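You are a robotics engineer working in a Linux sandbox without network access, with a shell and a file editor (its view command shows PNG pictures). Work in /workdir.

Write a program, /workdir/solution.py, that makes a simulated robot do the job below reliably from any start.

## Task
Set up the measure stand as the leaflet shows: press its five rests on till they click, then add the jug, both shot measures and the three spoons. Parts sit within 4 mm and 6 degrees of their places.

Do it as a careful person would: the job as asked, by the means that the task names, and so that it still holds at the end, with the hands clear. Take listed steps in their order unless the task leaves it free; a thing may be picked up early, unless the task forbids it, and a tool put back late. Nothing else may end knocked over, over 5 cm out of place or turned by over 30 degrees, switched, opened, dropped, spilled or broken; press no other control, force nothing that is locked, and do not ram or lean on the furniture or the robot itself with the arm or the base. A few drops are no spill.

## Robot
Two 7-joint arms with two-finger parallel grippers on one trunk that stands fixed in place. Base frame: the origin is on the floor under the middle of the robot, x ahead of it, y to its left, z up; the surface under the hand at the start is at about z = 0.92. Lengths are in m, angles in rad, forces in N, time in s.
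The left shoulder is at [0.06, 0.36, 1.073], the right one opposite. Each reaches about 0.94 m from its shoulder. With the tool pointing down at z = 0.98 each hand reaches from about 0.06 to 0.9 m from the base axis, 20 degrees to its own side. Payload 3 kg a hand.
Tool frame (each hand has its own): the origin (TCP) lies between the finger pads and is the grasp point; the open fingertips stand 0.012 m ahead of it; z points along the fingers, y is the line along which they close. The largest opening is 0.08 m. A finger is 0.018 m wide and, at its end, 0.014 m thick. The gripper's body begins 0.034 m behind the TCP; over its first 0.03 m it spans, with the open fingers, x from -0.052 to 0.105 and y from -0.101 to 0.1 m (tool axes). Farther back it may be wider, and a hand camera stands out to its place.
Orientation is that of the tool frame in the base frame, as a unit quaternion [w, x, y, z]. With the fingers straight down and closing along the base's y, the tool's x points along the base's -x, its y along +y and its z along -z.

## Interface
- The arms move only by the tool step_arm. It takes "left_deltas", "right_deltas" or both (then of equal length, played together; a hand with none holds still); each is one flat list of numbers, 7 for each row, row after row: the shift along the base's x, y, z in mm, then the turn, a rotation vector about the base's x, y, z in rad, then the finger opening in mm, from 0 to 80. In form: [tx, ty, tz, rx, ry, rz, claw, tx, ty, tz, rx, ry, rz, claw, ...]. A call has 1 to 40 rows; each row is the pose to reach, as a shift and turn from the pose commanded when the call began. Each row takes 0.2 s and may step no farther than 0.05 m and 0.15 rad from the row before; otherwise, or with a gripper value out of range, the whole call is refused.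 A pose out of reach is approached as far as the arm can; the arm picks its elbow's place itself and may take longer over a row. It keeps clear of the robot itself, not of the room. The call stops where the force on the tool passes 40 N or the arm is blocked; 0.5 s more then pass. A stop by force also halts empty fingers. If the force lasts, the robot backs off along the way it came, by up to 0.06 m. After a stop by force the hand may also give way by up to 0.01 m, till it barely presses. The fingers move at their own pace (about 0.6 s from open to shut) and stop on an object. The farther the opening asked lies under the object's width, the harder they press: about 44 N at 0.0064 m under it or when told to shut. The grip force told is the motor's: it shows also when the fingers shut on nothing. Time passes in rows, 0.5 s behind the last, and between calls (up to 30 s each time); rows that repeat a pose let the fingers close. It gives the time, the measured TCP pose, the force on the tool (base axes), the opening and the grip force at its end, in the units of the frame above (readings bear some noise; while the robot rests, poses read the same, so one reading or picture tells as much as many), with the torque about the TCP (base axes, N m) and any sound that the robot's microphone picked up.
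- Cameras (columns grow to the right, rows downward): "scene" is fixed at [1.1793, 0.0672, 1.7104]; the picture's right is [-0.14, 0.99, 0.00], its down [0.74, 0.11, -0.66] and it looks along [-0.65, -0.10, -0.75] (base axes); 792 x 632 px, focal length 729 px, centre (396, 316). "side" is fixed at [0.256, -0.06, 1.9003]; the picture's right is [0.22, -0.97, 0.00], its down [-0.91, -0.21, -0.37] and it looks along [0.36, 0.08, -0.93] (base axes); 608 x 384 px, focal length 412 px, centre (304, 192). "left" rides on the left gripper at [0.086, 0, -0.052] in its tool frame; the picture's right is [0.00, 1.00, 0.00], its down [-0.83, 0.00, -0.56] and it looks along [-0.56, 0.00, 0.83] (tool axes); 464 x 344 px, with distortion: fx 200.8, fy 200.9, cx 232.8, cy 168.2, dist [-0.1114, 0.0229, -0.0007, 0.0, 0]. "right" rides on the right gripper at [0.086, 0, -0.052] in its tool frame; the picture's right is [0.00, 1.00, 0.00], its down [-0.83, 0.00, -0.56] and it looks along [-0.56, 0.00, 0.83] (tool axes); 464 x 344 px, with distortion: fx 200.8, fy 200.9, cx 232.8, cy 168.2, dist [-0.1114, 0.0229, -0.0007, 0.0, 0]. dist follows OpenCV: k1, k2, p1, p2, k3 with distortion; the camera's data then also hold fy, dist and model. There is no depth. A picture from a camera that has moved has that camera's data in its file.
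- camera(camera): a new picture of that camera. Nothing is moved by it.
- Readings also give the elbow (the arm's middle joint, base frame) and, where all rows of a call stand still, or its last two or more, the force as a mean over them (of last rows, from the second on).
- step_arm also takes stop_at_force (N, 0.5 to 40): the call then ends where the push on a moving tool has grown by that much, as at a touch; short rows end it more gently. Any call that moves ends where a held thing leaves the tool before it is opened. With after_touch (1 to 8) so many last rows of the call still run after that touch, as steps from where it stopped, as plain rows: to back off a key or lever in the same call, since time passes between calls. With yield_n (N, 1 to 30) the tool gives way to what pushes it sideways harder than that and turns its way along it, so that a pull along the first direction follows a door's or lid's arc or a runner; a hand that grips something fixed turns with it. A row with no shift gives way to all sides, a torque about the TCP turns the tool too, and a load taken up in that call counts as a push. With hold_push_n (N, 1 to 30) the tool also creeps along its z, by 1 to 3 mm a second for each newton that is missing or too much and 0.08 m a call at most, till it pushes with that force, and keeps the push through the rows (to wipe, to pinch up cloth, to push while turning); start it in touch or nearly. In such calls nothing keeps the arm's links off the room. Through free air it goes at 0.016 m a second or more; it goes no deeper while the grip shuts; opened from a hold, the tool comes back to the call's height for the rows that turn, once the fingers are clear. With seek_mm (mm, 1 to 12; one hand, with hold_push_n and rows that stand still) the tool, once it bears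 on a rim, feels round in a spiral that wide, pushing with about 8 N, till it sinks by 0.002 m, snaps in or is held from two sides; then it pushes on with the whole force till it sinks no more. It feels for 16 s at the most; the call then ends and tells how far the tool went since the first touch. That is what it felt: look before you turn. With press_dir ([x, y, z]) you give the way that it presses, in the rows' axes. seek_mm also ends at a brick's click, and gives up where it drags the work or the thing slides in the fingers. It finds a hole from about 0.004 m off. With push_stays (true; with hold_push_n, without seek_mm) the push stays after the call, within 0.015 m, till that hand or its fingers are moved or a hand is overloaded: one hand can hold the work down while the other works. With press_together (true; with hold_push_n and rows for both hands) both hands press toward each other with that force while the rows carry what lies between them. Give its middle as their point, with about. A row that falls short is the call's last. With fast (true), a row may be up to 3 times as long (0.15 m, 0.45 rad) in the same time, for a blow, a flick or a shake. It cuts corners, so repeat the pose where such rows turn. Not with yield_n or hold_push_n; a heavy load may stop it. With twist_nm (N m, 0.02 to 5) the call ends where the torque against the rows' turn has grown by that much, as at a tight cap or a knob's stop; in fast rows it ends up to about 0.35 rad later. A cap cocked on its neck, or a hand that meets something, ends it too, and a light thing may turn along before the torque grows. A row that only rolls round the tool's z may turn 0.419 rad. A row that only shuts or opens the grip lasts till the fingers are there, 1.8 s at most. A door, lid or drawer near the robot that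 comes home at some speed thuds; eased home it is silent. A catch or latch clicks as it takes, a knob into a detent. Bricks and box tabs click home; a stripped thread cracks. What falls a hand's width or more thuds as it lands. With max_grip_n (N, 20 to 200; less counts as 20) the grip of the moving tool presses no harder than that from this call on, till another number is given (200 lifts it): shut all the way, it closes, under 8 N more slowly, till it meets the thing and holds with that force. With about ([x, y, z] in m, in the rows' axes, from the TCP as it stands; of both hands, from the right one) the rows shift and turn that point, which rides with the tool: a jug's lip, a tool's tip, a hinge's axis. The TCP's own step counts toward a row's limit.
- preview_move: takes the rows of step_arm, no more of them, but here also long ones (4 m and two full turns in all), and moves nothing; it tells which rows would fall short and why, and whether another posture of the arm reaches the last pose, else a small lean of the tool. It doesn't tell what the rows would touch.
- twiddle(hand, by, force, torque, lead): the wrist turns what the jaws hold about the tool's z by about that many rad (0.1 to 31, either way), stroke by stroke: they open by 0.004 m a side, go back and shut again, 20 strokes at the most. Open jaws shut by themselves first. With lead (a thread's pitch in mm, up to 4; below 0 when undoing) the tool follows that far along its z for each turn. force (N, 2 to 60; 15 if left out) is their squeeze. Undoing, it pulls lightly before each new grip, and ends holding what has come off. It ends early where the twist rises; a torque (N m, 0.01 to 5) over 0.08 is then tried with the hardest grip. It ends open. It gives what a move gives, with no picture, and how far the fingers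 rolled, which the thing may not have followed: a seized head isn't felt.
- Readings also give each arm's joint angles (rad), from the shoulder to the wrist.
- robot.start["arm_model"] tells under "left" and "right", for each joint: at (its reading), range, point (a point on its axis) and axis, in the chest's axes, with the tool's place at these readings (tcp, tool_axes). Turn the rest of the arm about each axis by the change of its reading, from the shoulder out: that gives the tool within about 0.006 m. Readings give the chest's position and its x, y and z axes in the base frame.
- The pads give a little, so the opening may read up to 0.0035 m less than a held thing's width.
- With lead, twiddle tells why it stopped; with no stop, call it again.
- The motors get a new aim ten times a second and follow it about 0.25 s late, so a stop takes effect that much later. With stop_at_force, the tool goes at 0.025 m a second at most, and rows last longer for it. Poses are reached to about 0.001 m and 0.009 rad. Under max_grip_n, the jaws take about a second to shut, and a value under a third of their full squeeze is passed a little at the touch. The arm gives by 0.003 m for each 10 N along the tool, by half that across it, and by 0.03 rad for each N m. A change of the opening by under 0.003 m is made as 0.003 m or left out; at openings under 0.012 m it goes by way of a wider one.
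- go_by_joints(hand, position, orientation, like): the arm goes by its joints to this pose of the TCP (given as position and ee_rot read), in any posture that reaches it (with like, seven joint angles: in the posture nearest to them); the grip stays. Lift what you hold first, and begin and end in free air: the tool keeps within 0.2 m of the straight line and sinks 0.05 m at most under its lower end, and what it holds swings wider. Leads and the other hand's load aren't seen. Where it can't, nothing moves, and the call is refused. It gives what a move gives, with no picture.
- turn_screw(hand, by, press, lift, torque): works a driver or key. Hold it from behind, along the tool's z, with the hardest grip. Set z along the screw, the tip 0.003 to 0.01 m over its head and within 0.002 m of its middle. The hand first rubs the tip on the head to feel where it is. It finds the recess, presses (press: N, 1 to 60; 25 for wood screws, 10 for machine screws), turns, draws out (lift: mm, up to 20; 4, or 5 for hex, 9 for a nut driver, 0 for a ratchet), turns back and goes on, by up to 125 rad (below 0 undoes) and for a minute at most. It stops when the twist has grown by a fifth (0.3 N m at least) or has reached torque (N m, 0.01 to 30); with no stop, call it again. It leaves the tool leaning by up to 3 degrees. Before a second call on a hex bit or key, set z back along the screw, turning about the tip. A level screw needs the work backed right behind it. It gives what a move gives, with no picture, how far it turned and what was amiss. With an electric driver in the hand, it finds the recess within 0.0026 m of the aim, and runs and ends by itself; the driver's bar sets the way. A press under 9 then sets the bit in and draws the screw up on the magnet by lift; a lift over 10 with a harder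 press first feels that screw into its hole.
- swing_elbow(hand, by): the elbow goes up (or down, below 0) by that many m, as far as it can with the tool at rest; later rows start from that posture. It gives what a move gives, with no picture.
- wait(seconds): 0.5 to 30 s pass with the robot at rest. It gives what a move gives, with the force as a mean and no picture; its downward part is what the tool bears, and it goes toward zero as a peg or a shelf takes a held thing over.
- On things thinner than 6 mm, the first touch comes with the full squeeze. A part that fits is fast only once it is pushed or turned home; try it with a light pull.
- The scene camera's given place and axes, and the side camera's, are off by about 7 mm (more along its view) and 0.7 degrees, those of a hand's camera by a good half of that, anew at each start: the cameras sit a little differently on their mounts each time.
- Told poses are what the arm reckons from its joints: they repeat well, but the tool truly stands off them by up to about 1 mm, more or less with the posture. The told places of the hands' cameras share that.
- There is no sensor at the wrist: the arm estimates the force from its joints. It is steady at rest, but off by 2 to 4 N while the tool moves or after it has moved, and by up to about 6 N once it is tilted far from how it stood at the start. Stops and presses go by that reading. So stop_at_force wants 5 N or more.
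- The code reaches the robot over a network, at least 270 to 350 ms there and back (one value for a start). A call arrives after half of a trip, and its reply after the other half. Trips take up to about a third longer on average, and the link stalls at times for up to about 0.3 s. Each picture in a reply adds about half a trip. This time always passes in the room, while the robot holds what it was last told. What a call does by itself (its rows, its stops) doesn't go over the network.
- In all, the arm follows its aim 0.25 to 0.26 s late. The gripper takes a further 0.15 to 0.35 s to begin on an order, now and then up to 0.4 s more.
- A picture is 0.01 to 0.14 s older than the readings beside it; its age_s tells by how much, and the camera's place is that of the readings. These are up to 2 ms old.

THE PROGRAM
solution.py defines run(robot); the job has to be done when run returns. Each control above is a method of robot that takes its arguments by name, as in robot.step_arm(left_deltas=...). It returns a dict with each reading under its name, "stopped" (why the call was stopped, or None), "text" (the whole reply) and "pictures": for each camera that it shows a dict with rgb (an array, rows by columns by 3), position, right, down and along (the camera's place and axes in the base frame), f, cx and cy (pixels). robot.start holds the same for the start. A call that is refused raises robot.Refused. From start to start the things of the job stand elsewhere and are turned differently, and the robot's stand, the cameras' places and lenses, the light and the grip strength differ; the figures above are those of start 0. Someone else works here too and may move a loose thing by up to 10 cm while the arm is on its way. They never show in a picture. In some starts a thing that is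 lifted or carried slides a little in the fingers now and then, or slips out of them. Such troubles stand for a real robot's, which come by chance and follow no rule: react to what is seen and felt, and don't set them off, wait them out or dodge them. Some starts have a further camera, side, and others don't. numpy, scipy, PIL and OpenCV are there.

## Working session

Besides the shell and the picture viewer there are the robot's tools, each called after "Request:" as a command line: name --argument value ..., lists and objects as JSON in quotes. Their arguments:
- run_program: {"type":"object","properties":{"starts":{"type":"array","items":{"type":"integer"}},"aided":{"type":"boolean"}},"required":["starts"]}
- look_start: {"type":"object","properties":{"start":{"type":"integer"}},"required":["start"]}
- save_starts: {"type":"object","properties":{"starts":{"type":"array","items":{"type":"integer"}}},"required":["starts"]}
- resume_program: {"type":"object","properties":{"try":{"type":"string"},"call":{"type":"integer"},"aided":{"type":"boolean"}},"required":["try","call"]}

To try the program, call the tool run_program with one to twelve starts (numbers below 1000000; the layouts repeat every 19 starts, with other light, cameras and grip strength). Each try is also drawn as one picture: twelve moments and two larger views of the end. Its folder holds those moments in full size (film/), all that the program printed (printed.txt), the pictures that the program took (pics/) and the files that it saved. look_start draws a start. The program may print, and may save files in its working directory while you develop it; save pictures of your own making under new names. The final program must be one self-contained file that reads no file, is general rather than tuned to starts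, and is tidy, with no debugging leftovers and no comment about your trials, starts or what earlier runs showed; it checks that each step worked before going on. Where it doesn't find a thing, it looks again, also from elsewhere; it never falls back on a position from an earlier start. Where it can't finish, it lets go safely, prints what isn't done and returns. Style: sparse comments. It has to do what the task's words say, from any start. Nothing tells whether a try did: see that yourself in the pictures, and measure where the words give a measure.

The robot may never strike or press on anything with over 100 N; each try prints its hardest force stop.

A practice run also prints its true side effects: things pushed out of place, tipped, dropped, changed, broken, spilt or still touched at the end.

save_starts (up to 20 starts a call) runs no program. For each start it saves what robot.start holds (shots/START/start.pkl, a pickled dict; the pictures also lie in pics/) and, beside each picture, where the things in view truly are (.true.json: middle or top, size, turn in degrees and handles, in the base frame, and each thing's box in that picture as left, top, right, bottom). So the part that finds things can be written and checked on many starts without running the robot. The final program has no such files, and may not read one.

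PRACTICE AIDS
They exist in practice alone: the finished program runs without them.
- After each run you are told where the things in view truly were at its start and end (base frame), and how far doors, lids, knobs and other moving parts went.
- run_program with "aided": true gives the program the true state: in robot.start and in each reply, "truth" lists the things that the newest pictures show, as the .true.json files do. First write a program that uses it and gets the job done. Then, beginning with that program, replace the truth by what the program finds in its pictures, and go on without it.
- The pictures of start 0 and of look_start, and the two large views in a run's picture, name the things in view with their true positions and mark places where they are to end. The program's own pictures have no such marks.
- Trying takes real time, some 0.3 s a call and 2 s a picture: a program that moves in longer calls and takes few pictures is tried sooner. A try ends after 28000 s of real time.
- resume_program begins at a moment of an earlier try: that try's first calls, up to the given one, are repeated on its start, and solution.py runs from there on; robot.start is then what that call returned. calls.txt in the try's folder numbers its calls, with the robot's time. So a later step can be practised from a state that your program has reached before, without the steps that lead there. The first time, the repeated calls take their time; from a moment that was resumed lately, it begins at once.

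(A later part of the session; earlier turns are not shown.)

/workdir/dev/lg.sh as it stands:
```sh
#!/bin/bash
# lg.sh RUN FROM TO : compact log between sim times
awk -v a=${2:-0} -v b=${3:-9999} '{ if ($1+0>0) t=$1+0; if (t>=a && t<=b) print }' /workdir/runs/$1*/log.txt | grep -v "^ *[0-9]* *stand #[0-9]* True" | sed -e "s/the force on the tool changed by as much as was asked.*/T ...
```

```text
The handle rest: the left arm fell short
The handle rest: the left arm fell short
The handle rest: the left arm fell short
The handle rest: the left arm fell short
The handle rest: the left arm fell short
The handle rest: the left arm fell short
The handle rest: the left arm fell short
The handle rest: the left arm fell short
The handle rest: the left arm fell short
The handle rest: the left arm fell short
The handle rest: the left arm fell short
The handle rest: the left arm fell short
The handle rest: the left arm fell short
The handle rest: the left arm fell short
The handle rest: the left arm fell short
The handle rest: the left arm fell short
The handle rest: the left arm fell short
The handle rest: the left arm fell short
The handle rest: the left arm fell short
The handle rest: the left arm fell short
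The handle rest: the left arm fell short
The handle rest: the left arm fell short
The handle rest: the left arm fell short
The handle rest: the left arm fell short
The handle rest: the left arm fell short
The handle rest: the left arm fell short
Stopped: the handle rest will not go in its place
While clearing the left hand: the left arm fell short
Not done: handle rest, small cup, large cup, tablespoon, teaspoon, bar spoon, single measure, double measure, jug

start 55: the program ran to its end; ended at 1582 s after 806 calls; force stops 1, the hardest at 40 N; side effects: none; picture: runs/015_start55/film.png
truly, at the start (base frame, m): walnut measure stand middle [0.636, -0.098, 0.931], turned -90.0 degrees; measuring jug middle [0.478, 0.358, 0.974], turned 47.0 degrees; double shot measure middle [0.457, 0.001, 0.958], turned -93.0 degrees; single shot measure middle [0.67, 0.211, 0.933], turned -176.0 degrees; measuring tablespoon middle [0.603, 0.141, 0.925], turned -85.0 degrees; measuring teaspoon middle [0.447, 0.131, 0.923], turned -68.0 degrees; bar spoon middle [0.54, -0.111, 0.932], turned -95.0 degrees; brass fork rest middle [0.479, -0.058, 0.928], turned 61.0 degrees; brass fork rest middle [0.44, -0.118, 0.936], turned -122.0 degrees; large spoon cup middle [0.46, -0.193, 0.937], turned -90.0 degrees; small spoon cup middle [0.459, -0.253, 0.939], turned -90.0 degrees; notched handle rest middle [0.483, -0.322, 0.935], turned 55.0 degrees; cocktail strainer middle [0.644, -0.389, 0.927], turned -82.0 degrees; shaker lid middle [0.835, -0.415, 1.07], turned -90.0 degrees; narrow parts board middle [0.46, -0.228, 0.926], turned -90.0 degrees; ice tongs middle [0.508, -0.515, 0.931], turned -87.0 degrees
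truly, at the end (base frame, m): walnut measure stand middle [0.638, -0.1, 0.931], turned -90.0 degrees; measuring jug middle [0.478, 0.358, 0.974], turned 47.0 degrees; double shot measure middle [0.328, 0.023, 0.958], turned -82.0 degrees; single shot measure middle [0.67, 0.211, 0.933], turned -176.0 degrees; measuring tablespoon middle [0.643, -0.047, 0.942], turned -86.0 degrees; measuring teaspoon middle [0.447, 0.131, 0.923], turned -68.0 degrees; bar spoon middle [0.54, -0.111, 0.932], turned -95.0 degrees; brass fork rest middle [0.586, -0.01, 0.953], turned -90.0 degrees; brass fork rest middle [0.586, -0.16, 0.953], turned -90.0 degrees; large spoon cup middle [0.676, -0.235, 0.943], turned -153.0 degrees; small spoon cup middle [0.629, -0.235, 0.945], turned -151.0 degrees; notched handle rest middle [0.652, -0.175, 0.951], turned -90.0 degrees; ice tongs middle [0.508, -0.515, 0.931], turned -87.0 degrees; lemon half middle [0.535, 0.677, 0.932], turned 50.0 degrees; lemon half middle [0.565, 0.625, 0.932], turned -90.0 degrees; side plate middle [0.565, 0.66, 0.93], turned -90.0 degrees
truly, parts that move: syrup pump slides from 0 (shut) to 20 (open) mm: -0 at the start, -0 to -0 on the way, -0 at the end
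The fork rest: it slipped out of the fingers
The fork rest: the left arm cannot go that way
The fork rest: the left arm cannot go that way
The fork rest: the left arm cannot go that way
The fork rest: the left arm cannot go that way
The fork rest: it slipped out of the fingers
The tablespoon: it slipped out of the fingers
The tablespoon: there is no room to take hold of it
The tablespoon: there is no room to take hold of it
The tablespoon: there is no room to take hold of it
The tablespoon: there is no room to take hold of it
The tablespoon: there is no room to take hold of it
The tablespoon: there is no room to take hold of it
The tablespoon: there is no room to take hold of it
The tablespoon: the fingers missed it
The tablespoon: the fingers met something on the way down
The tablespoon: there is no room to take hold of it
The tablespoon: there is no room to take hold of it
The tablespoon: there is no room to take hold of it
The tablespoon: there is no room to take hold of it
The tablespoon: there is no room to take hold of it
The tablespoon: there is no room to take hold of it
The tablespoon: there is no room to take hold of it
The tablespoon: there is no room to take hold of it
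The tablespoon: there is no room to take hold of it
The tablespoon: there is no room to take hold of it
The tablespoon: there is no room to take hold of it
The tablespoon: there is no room to take hold of it
The tablespoon: there is no room to take hold of it
The tablespoon: there is no room to take hold of it
The tablespoon: there is no room to take hold of it
The tablespoon: there is no room to take hold of it
The tablespoon: there is no room to take hold of it
The tablespoon: there is no room to take hold of it
The tablespoon: there is no room to take hold of it
The tablespoon: there is no room to take hold of it
Stopped: the tablespoon will not go in its place
Not done: tablespoon, teaspoon, bar spoon, single measure, double measure, jug

start 56: the program ran to its end; ended at 904 s after 545 calls; force stops 0; side effects: none; picture: runs/015_start56/film.png
truly, at the start (base frame, m): walnut measure stand middle [0.686, 0.052, 0.931], turned -90.0 degrees; measuring jug middle [0.649, 0.513, 0.974], turned 177.0 degrees; double shot measure middle [0.507, 0.17, 0.958], turned -80.0 degrees; single shot measure middle [0.764, 0.358, 0.933], turned 118.0 degrees; measuring tablespoon middle [0.634, 0.297, 0.925], turned -95.0 degrees; measuring teaspoon middle [0.552, 0.323, 0.923], turned -101.0 degrees; bar spoon middle [0.594, 0.028, 0.932], turned -91.0 degrees; brass fork rest middle [0.516, 0.085, 0.947], turned -92.0 degrees; brass fork rest middle [0.514, 0.04, 0.947], turned -92.0 degrees; large spoon cup middle [0.512, -0.015, 0.937], turned -92.0 degrees; small spoon cup middle [0.509, -0.074, 0.939], turned -92.0 degrees; notched handle rest middle [0.484, -0.135, 0.935], turned -178.0 degrees; apple liqueur bottle cap middle [0.906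, 0.445, 1.161], turned -94.0 degrees; vodka bottle cap middle [0.912, 0.325, 1.196], turned -82.0 degrees; ice tongs middle [0.558, -0.365, 0.931], turned -87.0 degrees; narrow parts board middle [0.51, -0.05, 0.926], turned -92.0 degrees
truly, at the end (base frame, m): walnut measure stand middle [0.69, 0.05, 0.931], turned -89.0 degrees; measuring jug middle [0.703, 0.18, 0.988], turned -88.0 degrees; double shot measure middle [0.729, 0.076, 0.972], turned -21.0 degrees; single shot measure middle [0.682, 0.037, 0.947], turned 118.0 degrees; measuring tablespoon middle [0.73, -0.05, 0.954], turned -88.0 degrees; measuring teaspoon middle [0.683, -0.051, 0.957], turned -88.0 degrees; bar spoon middle [0.638, 0.047, 0.963], turned -88.0 degrees; brass fork rest middle [0.639, -0.012, 0.953], turned -88.0 degrees; brass fork rest middle [0.635, 0.138, 0.953], turned -89.0 degrees; large spoon cup middle [0.73, -0.084, 0.943], turned -162.0 degrees; small spoon cup middle [0.683, -0.086, 0.945], turned -164.0 degrees; notched handle rest middle [0.705, -0.025, 0.951], turned -89.0 degrees; mixing glass middle [0.635, -0.58, 0.985], turned -90.0 degrees; ice tongs middle [0.558, -0.365, 0.931], turned -87.0 degrees
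truly, parts that move: syrup pump slides from 0 (shut) to 20 (open) mm: -0 at the start, -0 to -0 on the way, -0 at the end
The stand is set up.

start 57: the program ran to its end; ended at 826 s after 458 calls; force stops 0; side effects: none; picture: runs/015_start57/film.png
truly, at the start (base frame, m): walnut measure stand middle [0.736, -0.148, 0.931], turned -90.0 degrees; measuring jug middle [0.59, 0.294, 0.974], turned 142.0 degrees; double shot measure middle [0.568, -0.073, 0.958], turned -113.0 degrees; single shot measure middle [0.815, 0.148, 0.933], turned 16.0 degrees; measuring tablespoon middle [0.7, 0.096, 0.925], turned -81.0 degrees; measuring teaspoon middle [0.592, 0.126, 0.923], turned -103.0 degrees; bar spoon middle [0.624, -0.171, 0.932], turned -90.0 degrees; brass fork rest middle [0.566, -0.15, 0.947], turned -93.0 degrees; brass fork rest middle [0.564, -0.195, 0.947], turned -93.0 degrees; large spoon cup middle [0.561, -0.25, 0.937], turned -93.0 degrees; small spoon cup middle [0.558, -0.31, 0.939], turned -93.0 degrees; notched handle rest middle [0.584, -0.377, 0.935], turned -3.0 degrees; narrow parts board middle [0.56, -0.285, 0.926], turned -93.0 degrees; ice tongs middle [0.608, -0.565, 0.931], turned -87.0 degrees; cocktail strainer middle [0.744, -0.438, 0.927], turned -82.0 degrees
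truly, at the end (base frame, m): walnut measure stand middle [0.736, -0.147, 0.931], turned -90.0 degrees; measuring jug middle [0.59, 0.294, 0.974], turned 142.0 degrees; double shot measure middle [0.568, -0.073, 0.958], turned -113.0 degrees; single shot measure middle [0.815, 0.148, 0.933], turned 16.0 degrees; measuring tablespoon middle [0.765, -0.158, 0.939], turned -55.0 degrees; measuring teaspoon middle [0.592, 0.126, 0.923], turned -103.0 degrees; bar spoon middle [0.624, -0.171, 0.932], turned -90.0 degrees; brass fork rest middle [0.684, -0.207, 0.953], turned -90.0 degrees; brass fork rest middle [0.684, -0.057, 0.953], turned -90.0 degrees; large spoon cup middle [0.772, -0.282, 0.943], turned -136.0 degrees; small spoon cup middle [0.725, -0.282, 0.945], turned -143.0 degrees; notched handle rest middle [0.749, -0.222, 0.951], turned -90.0 degrees; ice tongs middle [0.608, -0.565, 0.931], turned -87.0 degrees; lemon half middle [0.635, 0.627, 0.932], turned 50.0 degrees; lemon half middle [0.665, 0.576, 0.932], turned -90.0 degrees; side plate middle [0.665, 0.61, 0.93], turned -90.0 degrees
The tablespoon: it slipped out of the fingers
The tablespoon: there is no room to take hold of it
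The tablespoon: there is no room to take hold of it
The tablespoon: there is no room to take hold of it
The tablespoon: there is no room to take hold of it
The tablespoon: there is no room to take hold of it
The tablespoon: there is no room to take hold of it
The tablespoon: there is no room to take hold of it
The tablespoon: there is no room to take hold of it
The tablespoon: there is no room to take hold of it
The tablespoon: there is no room to take hold of it
The tablespoon: there is no room to take hold of it
The tablespoon: there is no room to take hold of it
The tablespoon: there is no room to take hold of it
The tablespoon: there is no room to take hold of it
The tablespoon: there is no room to take hold of it
The tablespoon: there is no room to take hold of it
The tablespoon: there is no room to take hold of it
The tablespoon: there is no room to take hold of it
The tablespoon: there is no room to take hold of it
The tablespoon: there is no room to take hold of it
The tablespoon: there is no room to take hold of it
The tablespoon: there is no room to take hold of it
The tablespoon: the fingers met something on the way down
The tablespoon: there is no room to take hold of it
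The tablespoon: there is no room to take hold of it
The tablespoon: there is no room to take hold of it
The tablespoon: there is no room to take hold of it
The tablespoon: there is no room to take hold of it
The tablespoon: there is no room to take hold of it
Stopped: the tablespoon will not go in its place
Not done: tablespoon, teaspoon, bar spoon, single measure, double measure, jug

start 58: the program ran to its end; ended at 1439 s after 825 calls; force stops 0; side effects: none; picture: runs/015_start58/film.png
truly, at the start (base frame, m): walnut measure stand middle [0.636, 0.002, 0.931], turned -90.0 degrees; measuring jug middle [0.56, 0.514, 0.974], turned 148.0 degrees; double shot measure middle [0.462, 0.092, 0.958], turned -78.0 degrees; single shot measure middle [0.688, 0.351, 0.933], turned 21.0 degrees; measuring tablespoon middle [0.571, 0.266, 0.925], turned -89.0 degrees; measuring teaspoon middle [0.485, 0.222, 0.923], turned -114.0 degrees; bar spoon middle [0.541, -0.037, 0.932], turned -88.0 degrees; brass fork rest middle [0.421, 0.03, 0.928], turned -174.0 degrees; brass fork rest middle [0.47, -0.004, 0.936], turned -179.0 degrees; large spoon cup middle [0.444, -0.065, 0.937], turned -65.0 degrees; small spoon cup middle [0.438, -0.18, 0.939], turned 40.0 degrees; notched handle rest middle [0.485, -0.288, 0.933], turned -82.0 degrees; vodka bottle cap middle [0.862, 0.275, 1.196], turned -82.0 degrees; narrow parts board middle [0.462, -0.125, 0.926], turned -90.0 degrees; apple liqueur bottle cap middle [0.856, 0.395, 1.161], turned -94.0 degrees; cocktail strainer middle [0.644, -0.288, 0.927], turned -82.0 degrees
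truly, at the end (base frame, m): walnut measure stand middle [0.636, 0.002, 0.931], turned -90.0 degrees; measuring jug middle [0.652, 0.131, 0.988], turned -92.0 degrees; double shot measure middle [0.675, 0.027, 0.972], turned -166.0 degrees; single shot measure middle [0.628, -0.009, 0.947], turned 18.0 degrees; measuring tablespoon middle [0.676, -0.098, 0.954], turned -89.0 degrees; measuring teaspoon middle [0.626, -0.097, 0.957], turned -90.0 degrees; bar spoon middle [0.584, 0.001, 0.963], turned -90.0 degrees; brass fork rest middle [0.584, 0.092, 0.953], turned 90.0 degrees; brass fork rest middle [0.584, -0.058, 0.953], turned 90.0 degrees; large spoon cup middle [0.673, -0.133, 0.943], turned 15.0 degrees; small spoon cup middle [0.626, -0.133, 0.945], turned -26.0 degrees; notched handle rest middle [0.65, -0.073, 0.951], turned -90.0 degrees; mixing glass middle [0.585, -0.63, 0.985], turned -90.0 degrees; ice tongs middle [0.508, -0.415, 0.931], turned -87.0 degrees; lemon half middle [0.565, 0.726, 0.932], turned -90.0 degrees; lemon half middle [0.535, 0.777, 0.932], turned 50.0 degrees
truly, parts that move: syrup pump slides from 0 (shut) to 20 (open) mm: -0 at the start, -0 to -0 on the way, -0 at the end
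The fork rest: the right arm cannot go that way
The fork rest: the right arm cannot go that way
The fork rest: the right arm cannot go that way
The stand is set up.

start 59: the program ran to its end; ended at 1680 s after 855 calls; force stops 0; side effects: none; picture: runs/015_start59/film.png
truly, at the start (base frame, m): walnut measure stand middle [0.736, 0.002, 0.931], turned -90.0 degrees; measuring jug middle [0.649, 0.493, 0.974], turned -26.0 degrees; double shot measure middle [0.578, 0.124, 0.958], turned -85.0 degrees; single shot measure middle [0.709, 0.356, 0.933], turned 103.0 degrees; measuring tablespoon middle [0.673, 0.244, 0.925], turned -93.0 degrees; measuring teaspoon middle [0.598, 0.232, 0.923], turned -94.0 degrees; bar spoon middle [0.638, -0.009, 0.932], turned -93.0 degrees; brass fork rest middle [0.57, 0.056, 0.928], turned -110.0 degrees; brass fork rest middle [0.562, -0.035, 0.947], turned -90.0 degrees; large spoon cup middle [0.562, -0.09, 0.937], turned -90.0 degrees; small spoon cup middle [0.531, -0.147, 0.937], turned -79.0 degrees; notched handle rest middle [0.578, -0.227, 0.935], turned 26.0 degrees; narrow parts board middle [0.562, -0.125, 0.926], turned -90.0 degrees; ice tongs middle [0.608, -0.415, 0.931], turned -87.0 degrees; cocktail strainer middle [0.744, -0.288, 0.927], turned -82.0 degrees; apple liqueur bottle cap middle [0.956, 0.395, 1.161], turned -94.0 degrees
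truly, at the end (base frame, m): walnut measure stand middle [0.738, 0.0, 0.931], turned -90.0 degrees; measuring jug middle [0.649, 0.493, 0.974], turned -26.0 degrees; double shot measure middle [0.578, 0.124, 0.958], turned -85.0 degrees; single shot measure middle [0.709, 0.356, 0.933], turned 103.0 degrees; measuring tablespoon middle [0.769, -0.099, 0.959], turned -91.0 degrees; measuring teaspoon middle [0.598, 0.232, 0.923], turned -94.0 degrees; bar spoon middle [0.638, -0.009, 0.932], turned -93.0 degrees; brass fork rest middle [0.685, 0.09, 0.953], turned -90.0 degrees; brass fork rest middle [0.686, -0.06, 0.953], turned -89.0 degrees; large spoon cup middle [0.775, -0.135, 0.943], turned -162.0 degrees; small spoon cup middle [0.728, -0.135, 0.945], turned -82.0 degrees; notched handle rest middle [0.751, -0.075, 0.951], turned -90.0 degrees; ice tongs middle [0.608, -0.415, 0.931], turned -87.0 degrees; mixing glass middle [0.685, -0.63, 0.985], turned -90.0 degrees
truly, parts that move: syrup pump slides from 0 (shut) to 20 (open) mm: -0 at the start, -0 to -0 on the way, -0 at the end
The tablespoon: there is no room to take hold of it
On the way to a viewpoint: the left arm fell short
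On the way to a viewpoint: the left arm fell short
Stopped: the tablespoon is not to be found
Not done: tablespoon, teaspoon, bar spoon, single measure, double measure, jug
```

```bash
cd /workdir; grep -H "MODE\|end real" runs/015*/log.txt | sed 's/runs.015_start//; s/.log.txt//' | paste - - ; W=140 dev/lg.sh 015_start49 | awk 'NR>3' | grep -v "sf: " | head -70
```

```text
48: 120 MODE drop	48:1604 end real 1913 cpu 195 pics 240
49: 116 MODE flip	49:2114 end real 2158 cpu 118 pics 268
50: 114 MODE drop	50:1946 end real 2375 cpu 344 pics 282
51: 122 MODE drop	51:2303 end real 2702 cpu 232 pics 295
52: 116 MODE drop	52:1579 end real 1933 cpu 294 pics 184
53: 117 MODE flip	53:1131 end real 1529 cpu 93 pics 142
54: 121 MODE drop	54:1180 end real 1407 cpu 107 pics 113
55: 116 MODE flip	55:1582 end real 2119 cpu 356 pics 208
56: 116 MODE flip	56: 904 end real 1319 cpu 71 pics 122
57: 116 MODE drop	57: 826 end real 1209 cpu 181 pics 153
58: 117 MODE flip	58:1439 end real 1801 cpu 100 pics 164
59: 170 MODE flip	59:1680 end real 1913 cpu 206 pics 282
 116 MODE flip
 116 FLIP failed Trouble('no flip plan')
 116 FLIP failed Trouble('no flip plan')
 156 ex fork rest r #29 0.79 (-207.3 -222.4 7.8 y-177.0 t90.3) err[0, 0, 0] ty135.0 tt90 
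 156 SHOVE fork rest r (-211.2 -198.7 21.0 y134.9 t0.0) [-14. -14.]
 205 ex fork rest l #33 0.76 (-207.5 -234.2 8.9 y-164.2 t89.5) err[1, 0, 1] ty-156.0 tt90 
 205 MOVE fork rest l c9.7 (-216.6 -214.1 20.4 y-65.7 t31.0) -> (-326.4 -88.9 23.4 y-125.7 t54.4) w17/23 r4
 228   held #35 gap 15.7 0.06/0.64 err[-2, -3, 0] ty-132.0 tt5 SLID t4 err[1, 0, -4] ty-132.0 tt5
 228 ASIDE fork rest (-318.0 -78.4 16.1 y136.4 t3.8)
!!!! The fork rest: it slid in the fingers
 249 ex fork rest l #38 0.83 (-324.0 -79.1 -0.4 y123.3 t0.4) err[1, 0, 0] ty-146.0 tt0 
 249 FINAL fork rest l c0.5 (-324.2 -79.2 38.5 y-56.7 t0.4) -> (-52.0 90.0 52.9 y0.0 t0.0) w6/18 r0
 283     . l {hp: 30} (-52.2 89.5 52.4 y-0.0 t0.4) F [-9.6, 5.9, 29.8]  snap 
 285   pressed [-0.2 -0.5 -0.5] 16.5
 308 ex fork rest r #43 0.73 (-211.8 -9.2 7.8 y29.3 t88.8) err[-1, 1, 0] ty-170.0 tt90 
 308 SHOVE fork rest r (-207.9 -28.0 21.0 y90.1 t0.0) [-20.   0.]
 350 ex fork rest l #47 0.79 (-222.4 -9.1 7.9 y68.2 t84.6) err[1, 0, 0] ty179.0 tt85 
 371 ex fork rest r #50 0.84 (-223.7 -8.5 7.4 y68.3 t85.5) err[-1, 0, 0] ty179.0 tt85 
 371 MOVE fork rest r c7.4 (-223.5 -30.5 17.5 y90.5 t26.0) -> (-320.1 -11.9 23.8 y90.5 t55.4) w17/23 r4
!!!! The fork rest: the fingers met something on the way down
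 400 ex fork rest r #54 0.82 (-223.5 -8.6 6.8 y68.3 t84.8) err[-1, 0, -1] ty179.0 tt85 
 400 MOVE fork rest r c5.5 (-223.5 -16.6 15.9 y90.2 t10.0) -> (-320.0 -10.6 21.6 y90.2 t0.5) w17/23 r5
!!!! The fork rest: the fingers met something on the way down
 435 ex fork rest l #58 0.81 (-221.9 -9.0 8.3 y67.7 t85.0) err[1, 0, 1] ty179.0 tt85 
 456 ex fork rest r #61 0.84 (-223.5 -8.6 6.9 y68.2 t84.9) err[-1, 0, -1] ty179.0 tt85 
 456 SHOVE fork rest r (-223.4 -27.5 21.1 y90.1 t0.0) [-20.   0.]
 492 ex fork rest r #65 0.78 (-243.1 -8.6 7.7 y7.3 t89.6) err[-1, 0, 0] ty-2.0 tt90 
 492 MOVE fork rest r c4.4 (-243.8 -30.5 17.8 y88.4 t31.0) -> (-319.7 -10.3 23.3 y88.4 t54.5) w17/29 r4
 535 ex fork rest r #70 0.85 (-320.9 -18.0 -0.7 y7.2 t0.3) err[0, 1, -1] ty-83.0 tt0 
 535 FINAL fork rest r c0.6 (-321.1 -18.2 38.2 y7.2 t0.3) -> (-52.0 -60.0 52.9 y0.0 t0.0) w6/18 r0
 565     . r {hp: 12} (-51.3 -59.9 60.9 y-0.1 t0.1) F [-3.1, -1.2, 11.8]   
 568     . r {hp: 30, seek: 4} (-53.6 -60.5 52.8 y0.1 t1.2) F [-1.9, -0.4, 3.0] SANK snap [[-0.0022, -0.0005, -0.0081]]
 568   pressed [-1.6 -0.5 -0.1] 3.0
 581 ex handle rest r #76 0.92 (-174.9 -234.4 7.9 y89.9 t0.9) err[0, 1, -1] ty0.0 tt0 
 581 FINAL handle rest r c0.5 (-175.4 -234.5 36.8 y89.9 t0.9) -> (14.0 -75.0 42.9 y0.0 t0.0) w14/26 r0
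 617     . r {hp: 30} (14.3 -76.1 42.9 y-0.2 t0.7) F [-7.8, -4.2, 28.7]  snap 
 618   pressed [ 0.4 -1.1 -0. ] 17.1
 632 ex small cup r #81 0.88 (-173.8 -156.6 8.1 y5.3 t1.6) err[0, 0, -1] ty-90.0 tt0 
 632 FINAL small cup r c0.4 (-174.3 -156.5 25.1 y63.1 t1.6) -> (-9.8 -135.0 31.0 y-2.2 t0.0) w33/46 r0
 664     . r {hp: 30} (-10.0 -135.8 30.5 y-2.2 t0.4) F [-11.6, -4.3, 28.8]  snap 
 665   pressed [-0.1 -0.8 -0.5] 16.9
 679 ex large cup r #86 0.90 (-173.9 -96.4 6.8 y157.4 t0.9) err[-1, 0, -2] ty-91.0 tt0 
 679 FINAL large cup r c0.4 (-174.1 -96.2 23.3 y57.8 t0.9) -> (37.3 -135.0 30.5 y20.4 t0.0) w43/56 r0
 710     . r {hp: 30} (37.9 -135.3 28.8 y20.4 t0.9) F [-11.0, -3.3, 28.9]  snap 
 711   pressed [ 0.6 -0.3 -1.7] 17.7
 726 ex tablespoon r #91 0.75 (32.9 191.1 1.0 y15.2 t12.7) err[-1, 0, -2] ty-74.0 tt12 
 748 ex tablespoon l #94 0.68 (33.8 191.2 1.6 y15.5 t12.3) err[0, 0, -1] ty-74.0 tt12 
 770 ex tablespoon r #97 0.71 (33.5 191.3 0.6 y15.1 t12.6) err[-1, 0, -2] ty-74.0 tt12 
 793 ex tablespoon l #100 0.68 (34.1 191.3 1.7 y15.8 t12.0) err[0, 0, -1] ty-74.0 tt12 
 816 ex tablespoon r #103 0.78 (32.8 191.3 0.9 y15.3 t12.6) err[-1, 0, -2] ty-74.0 tt12 
 839 ex tablespoon l #106 0.69 (34.0 191.3 1.6 y15.6 t12.2) err[0, 0, -1] ty-74.0 tt12 
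 861 ex tablespoon r #109 0.74 (33.4 191.6 0.3 y15.0 t12.5) err[-1, 0, -3] ty-74.0 tt12 
 884 ex tablespoon l #112 0.68 (34.1 191.4 1.5 y15.5 t12.5) err[0, 0, -1] ty-74.0 tt12 
 906 ex tablespoon r #115 0.74 (32.8 191.2 0.7 y14.8 t12.6) err[-1, 0, -2] ty-74.0 tt12 
 928 ex tablespoon l #118 0.68 (33.9 191.0 2.1 y15.4 t12.9) err[0, 0, -1] ty-74.0 tt12 
 950 ex tablespoon r #121 0.75 (32.9 191.3 0.8 y14.9 t12.8) err[-1, 0, -2] ty-74.0 tt12 
 973 ex tablespoon l #124 0.68 (34.4 191.0 1.6 y15.3 t12.7) err[0, 0, -1] ty-74.0 tt12 
 995 ex tablespoon r #127 0.72 (33.4 191.5 0.4 y14.9 t12.7) err[-1, 0, -3] ty-74.0 tt12 
1017 ex tablespoon l #130 0.68 (34.1 191.3 1.7 y15.7 t12.1) err[0, 0, -1] ty-74.0 tt12 
1040 ex tablespoon r #133 0.78 (32.8 191.1 0.9 y15.0 t12.7) err[-1, 0, -2] ty-74.0 tt12 
1062 ex tablespoon l #136 0.68 (34.0 191.2 1.8 y15.5 t12.4) err[0, 0, -1] ty-74.0 tt12 
1084 ex tablespoon r #139 0.74 (33.4 191.6 0.6 y14.9 t12.7) err[-1, 0, -2] ty-74.0 tt12 
1106 ex tablespoon l #142 0.68 (34.2 191.5 1.7 y15.8 t12.2) err[0, 0, -1] ty-74.0 tt12 
1128 ex tablespoon r #145 0.75 (32.9 191.3 0.9 y15.0 t12.7) err[-1, 0, -2] ty-74.0 tt12 
1152 ex tablespoon l #148 0.69 (34.2 191.3 1.6 y15.6 t12.3) err[0, 0, -1] ty-74.0 tt12 
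1175 ex tablespoon r #151 0.77 (32.6 191.2 1.0 y15.0 t12.8) err[-1, 0, -2] ty-74.0 tt12 
1197 ex tablespoon l #154 0.69 (34.0 191.1 2.1 y15.5 t12.6) err[0, 0, -1] ty-74.0 tt12 
1221 ex tablespoon r #157 0.76 (32.9 191.2 1.0 y15.1 t12.8) err[-1, 0, -2] ty-74.0 tt12 
1243 ex tablespoon l #160 0.68 (34.0 191.2 1.9 y15.6 t12.4) err[0, 0, -1] ty-74.0 tt12 
1265 ex tablespoon r #163 0.75 (32.8 191.1 1.1 y15.0 t12.8) err[-1, 0, -2] ty-74.0 tt12 
```

```bash
cd /workdir && wc -l src/*.py && ls runs dev && cat build.sh dev/exp.sh
```

```text
  119 src/a_geom.py
  142 src/b_shapes.py
  210 src/c_vision.py
  120 src/d_find.py
  157 src/e_arm.py
  102 src/f_space.py
  334 src/g_parts.py
  178 src/h_plan.py
  260 src/i_bench.py
  261 src/j_job.py
 1883 total
dev:
close.pkl
dbg.py
drop.py
dv.py
exp.sh
flip.py
head.py
lay.py
lg.sh
m003.pkl
m004.pkl
p.py
sol.py
t_cal.py
t_cal2.py
t_close.py
t_find.py
t_hand.py
t_odd.py
t_pl2.py
t_plan.py
t_tum.py
tn.py
vw.py
xbase.py

runs:
002_start0
003_start13
004_start1
005_start0
006_start4
008_start23
008_start33
009_start19
009_start20
009_start21
009_start24
009_start25
009_start27
009_start30
009_start31
009_start34
009_start36
010_start19
010_start25
011_start25
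012_start25
013_start38
013_start39
013_start40
013_start41
013_start42
013_start43
013_start44
013_start45
013_start46
013_start47
014_start38
015_start48
015_start49
015_start50
015_start51
015_start52
015_start53
015_start54
015_start55
015_start56
015_start57
015_start58
015_start59
#!/bin/bash
cd /workdir; cat src/[a-z]_*.py > solution.py; cp solution.py dev/sol.py
#!/bin/bash
cd /workdir; ./build.sh; cat dev/dbg.py $1 >> solution.py
```

```bash
cd /workdir && cat src/a_geom.py src/b_shapes.py
```

```text
"""Sets up the measure stand as its leaflet shows.

Parts are found by fitting their shapes to the hand cameras' pictures. Poses are 4x4 matrices in
the base frame; a part's origin is the middle of its underside, with z up.
"""
import copy
import dataclasses
import itertools

import cv2
import numpy as np
from scipy.ndimage import maximum_filter1d
from scipy.spatial import ConvexHull
from scipy.spatial.transform import Rotation

MM = 0.001
DEG = np.pi / 180
X, Y, Z = np.eye(3)
DOWN = np.diag([-1.0, 1, -1, 1])
HANDS = ("right", "left")


class Trouble(Exception):
    """A step did not work; the scene has to be looked at again."""


# ---------------------------------------------------------------- geometry

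def first(item):
    return item[0]


def unit(v):
    return v / np.maximum(np.linalg.norm(v, axis=-1, keepdims=True), 1e-12)


def shift(*xyz):
    pose = np.eye(4)
    pose[:3, 3] = xyz[0] if len(xyz) == 1 else xyz
    return pose


def turn(vector, about=None):
    pose = np.eye(4)
    pose[:3, :3] = cv2.Rodrigues(np.asarray(vector, float))[0]
    if about is not None:
        pose[:3, 3] = about - pose[:3, :3] @ about
    return pose


def inv(pose):
    out = np.eye(4)
    out[:3, :3] = pose[:3, :3].T
    out[:3, 3] = -out[:3, :3] @ pose[:3, 3]
    return out


def apply(pose, points):
    return np.asarray(points) @ pose[:3, :3].T + pose[:3, 3]


def offset(a, b):
    """The turn and the shift, in base axes, that lead from pose a to pose b."""
    return np.r_[Rotation.from_matrix(b[:3, :3] @ a[:3, :3].T).as_rotvec(), b[:3, 3] - a[:3, 3]]


def nudge(pose, step):
    return shift(step[3:]) @ turn(step[:3], pose[:3, 3]) @ pose


def distance(a, b):
    step = offset(a, b)
    return np.linalg.norm(step[3:]), np.linalg.norm(step[:3])


def wrap(angle, period=2 * np.pi):
    return (angle + period / 2) % period - period / 2


def yaw_of(pose):
    return np.arctan2(pose[..., 1, 0] - pose[..., 0, 1], pose[..., 0, 0] + pose[..., 1, 1])


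def tilt_of(pose):
    return np.arccos(np.clip(pose[..., 2, 2], -1, 1))


def swing(a, b):
    """The least turn that takes direction a to direction b."""
    axis = np.cross(a, b)
    return turn(unit(axis) * np.arctan2(np.linalg.norm(axis), a @ b))


def directions(spacing):
    """Unit vectors spread evenly, about this angle apart."""
    n = int(4 * np.pi / spacing ** 2)
    z, angle = np.linspace(1, -1, n), np.arange(n) * np.pi * (3 - np.sqrt(5))
    return np.c_[np.sqrt(1 - z * z) * np.cos(angle), np.sqrt(1 - z * z) * np.sin(angle), z]


def disc(radius, step, levels=(0,)):
    """Shifts on a grid within a level circle, at each of these heights."""
    ticks = np.arange(-int(radius / step + 0.01), int(radius / step + 0.01) + 1) * step
    return np.array([(x, y, z) for x in ticks for y in ticks for z in levels if np.hypot(x, y) <= radius * 1.2])


def box(xs, ys, zs):
    return np.array(list(itertools.product(xs, ys, zs)), float) * MM


def circle(r, z, x=0, y=0, ry=None, n=36):
    a = np.arange(n) * 2 * np.pi / n
    return np.c_[x + r * np.cos(a), y + (ry or r) * np.sin(a), np.full(n, z)] * MM


def lathe(profile, x=0, y=0, n=36):
    return np.vstack([circle(r, z, x, y, n=n) for r, z in profile])


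# ---------------------------------------------------------------- shapes (sizes in mm)

class Shape:
    """Convex solids, whose joint outline shows, and wires: edges seen from the side they face.

    An edge's sign is 1 where the shape's colour lies inside it, -1 where outside, 0 if unknown.
    """

    def __init__(self, solids, wires=(), colour=None, glass=()):
        self.solids, self.wires, self.colour = solids, wires, colour
        self.bulk = [*solids, *glass]
        self.corners = np.vstack(self.bulk)
        self.middle = (self.corners.min(0) + self.corners.max(0)) / 2
        self.pivot = wires[0][0][1:].mean(0) if wires else self.middle
        self.radius = np.linalg.norm(self.corners - self.middle, axis=1).max()

    def edges(self, relative, spacing):
        """Points, tangents and signs along the edges that a camera sees."""
        def flatten(points):
            seen = apply(relative, points)
            return seen[:, :2] / np.maximum(seen[:, 2:], 0.005)

        def walk(path):
            length = np.r_[0, np.cumsum(np.linalg.norm(np.diff(np.clip(flatten(path), -3, 3), axis=0), axis=1))]
            at = np.arange(min(spacing, length[-1]) / 2, length[-1], spacing)
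            i = np.clip(np.searchsorted(length, at) - 1, 0, len(path) - 2)
            share = (at - length[i]) / np.maximum(length[i + 1] - length[i], 1e-9)
            return path[i] + share[:, None] * (path[i + 1] - path[i]), path[i + 1] - path[i]

        hulls, found = [], []
        for solid in self.solids:
            flat = flatten(solid)
            ring = cv2.convexHull(flat.astype(np.float32), returnPoints=False)[:, 0]
            ring = np.r_[ring, ring[0]]
            outward = unit(np.diff(flat[ring], axis=0))[:, ::-1] * [1, -1]
            hulls.append((outward, (outward * flat[ring[:-1]]).sum(1)))
            found.append(walk(solid[ring]))
        owner = np.concatenate([np.full(len(p), i) for i, (p, _) in enumerate(found)])
        points, tangents = (np.vstack(a) for a in zip(*found))
        if len(hulls) > 1:
            normals = unit(flatten(points + 1e-3 * tangents) - flatten(points))[:, ::-1] * [1, -1]
            beside = flatten(points) + normals * 0.8 / FOCAL
            free = np.ones(len(points), bool)
            for i, (outward, limit) in enumerate(hulls):
                free &= (owner == i) | ((beside @ outward.T - limit).max(1) > 0)
            points, tangents = points[free], tangents[free]
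        signs = np.ones(len(points))
        eye = inv(relative)[:3, 3]
        for wire, facing, sign in self.wires:
            if unit(eye - wire.mean(0)) @ facing > 0.15:
                more = walk(wire)
                points, tangents = np.vstack([points, more[0]]), np.vstack([tangents, more[1]])
                signs = np.r_[signs, np.full(len(more[0]), sign)]
        return points, tangents, signs


def loop(points, facing=Z, sign=0):
    return np.vstack([points[::-1], points[-1:]]), facing, sign


def finger_solids(gap):
    """The fingers in the tool frame."""
    half = gap / MM / 2
    finger = [np.vstack([box((-9, 9), (half, half + 14), (12,)), box((-9, 9), (half, half + 15), (-6,))]),
              np.vstack([box((-9, 9), (half + 7, half + 15), (-4,)), box((-10.5, 10.5), (half + 8, half + 26.5), (-28,))]),
              box((-10.5, 10.5), (half, half + 26.5), (-24, -40))]
    return finger + [solid * [1, -1, 1] for solid in finger]


def fork_shape():
    corners = ((3, 24.3), (8.3, 24.3), (10.3, 37.9), (8.3, 37.9), (3, 30.8))
    prong = np.array([(x, y, z) for x, z in corners for y in (-2.9, 2.9)]) * MM
    return Shape([lathe([(8.45, 0), (8.45, 24.3)], n=24), prong, prong * [-1, 1, 1]], colour="brass")


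def handle_rest_shape():
    blocks = (((-41.8, 41.8), 27.3), ((-14, 14), 33.9), ((33.2, 41.8), 33.9), ((-41.8, -33.2), 33.9))
    return Shape([box(xs, (-7, 7), (0, top)) for xs, top in blocks], colour="black")


def cup_shape(radius, height):
    return Shape([lathe([(radius, 0), (radius, height)])], [loop(circle(radius - 3.1, height))], "black")


def measure_shape(height):
    return Shape([lathe([(18.35, 0), (18.35, height)])], [loop(circle(17.9, height))])


def spoon_shape(radius, depth, length):
    bowl = lathe([(radius * np.sin(a), depth * (1 - np.cos(a))) for a in np.linspace(0.2, np.pi / 2, 6)], n=28)
    return Shape([bowl, box((-7.3, 7.3), (radius - 1, length), (depth - 1.4, depth))],
                 [loop(circle(radius - 1, depth))])


def bar_spoon_shape():
    """Its origin is the middle of the shaft."""
    def rod(radius, start, end, n):
        return lathe([(radius, start), (radius, end)], n=n)[:, [0, 2, 1]]

    bowl = np.vstack([circle(14 * np.sin(a), 1 - 8.5 * np.cos(a), 0, -116, 21 * np.sin(a), 28)
                      for a in np.linspace(0.2, np.pi / 2, 4)])
    return Shape([bowl, rod(1.8, -96, 136, 8), rod(12.8, 134.8, 136.8, 24)],
                 [loop(circle(13.3, 1, 0, -116, 20.3))], "glitter")


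def jug_shape():
    """Its handle points along y; of the clear body only the rim shows."""
    def rim(radius):
        points = circle(radius, 108, n=72)
        spout = np.exp(-(np.arctan2(points[:, 0], -points[:, 1]) / (18 * DEG)) ** 2)
        points[:, :2] *= 1 + spout[:, None] * 12.3 / radius
        return points

    ball = lathe([(5.9 * np.sin(a), 5.9 * np.cos(a)) for a in np.linspace(0.15, 3, 7)], n=12)
    path = np.array([(0, 54, 98.8), (0, 75, 99), (0, 90.4, 88), (0, 90, 65), (0, 87.2, 36), (0, 72, 27.7), (0, 47, 24)])
    handle = [np.vstack([ball + a * MM, ball + b * MM]) for a, b in zip(path, path[1:])]
    return Shape(handle, [loop(rim(51), Z, 1), loop(rim(48.6), Z, -1)], "dark", [np.vstack([circle(38, 0), rim(51)])])


STAND_TOP, PEG_TOP = 14, 21.7
RINGS = {"jug": (16, 105, 40), "double measure": (40, 25, 20), "single measure": (-8, -12, 20)}
PEGS = ((-52, 90), (-52, -60), (46, -75), (-18, -75), (37.3, -135), (-9.8, -135))


def stand_shape():
    wires = [loop(circle(3.05, PEG_TOP, x, y, n=16), Z, -1) for x, y in PEGS]
    for x, y, r in RINGS.values():
        wires += [loop(circle(r - 0.25, PEG_TOP, x, y, n=64), Z, 1), loop(circle(r + 3.15, PEG_TOP, x, y, n=64), Z, -1)]
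    return Shape([box((-67.2, 67.2), (-164.6, 164.6), (0, STAND_TOP - 0.4))], wires, "dark")


def ring_solids(x, y, radius):
    inner, outer = (circle(r, PEG_TOP, x, y, n=20) for r in (radius, radius + 3.3))
    return list(np.stack([inner, outer, np.roll(inner, 1, 0), np.roll(outer, 1, 0)], 1))


STAND = stand_shape()
STAND_BULK = [box((-67.5, 67.5), (-165, 165), (0, STAND_TOP)), *(circle(3, PEG_TOP, *peg) for peg in PEGS),
              *(solid for ring in RINGS.values() for solid in ring_solids(*ring))]
BOARD = Shape([box((-25, 25), (-155, 155), (0, 8))], glass=[circle(3, 12, 0, y) for y in (135, 90, 35, -25, -73, -137)])
```

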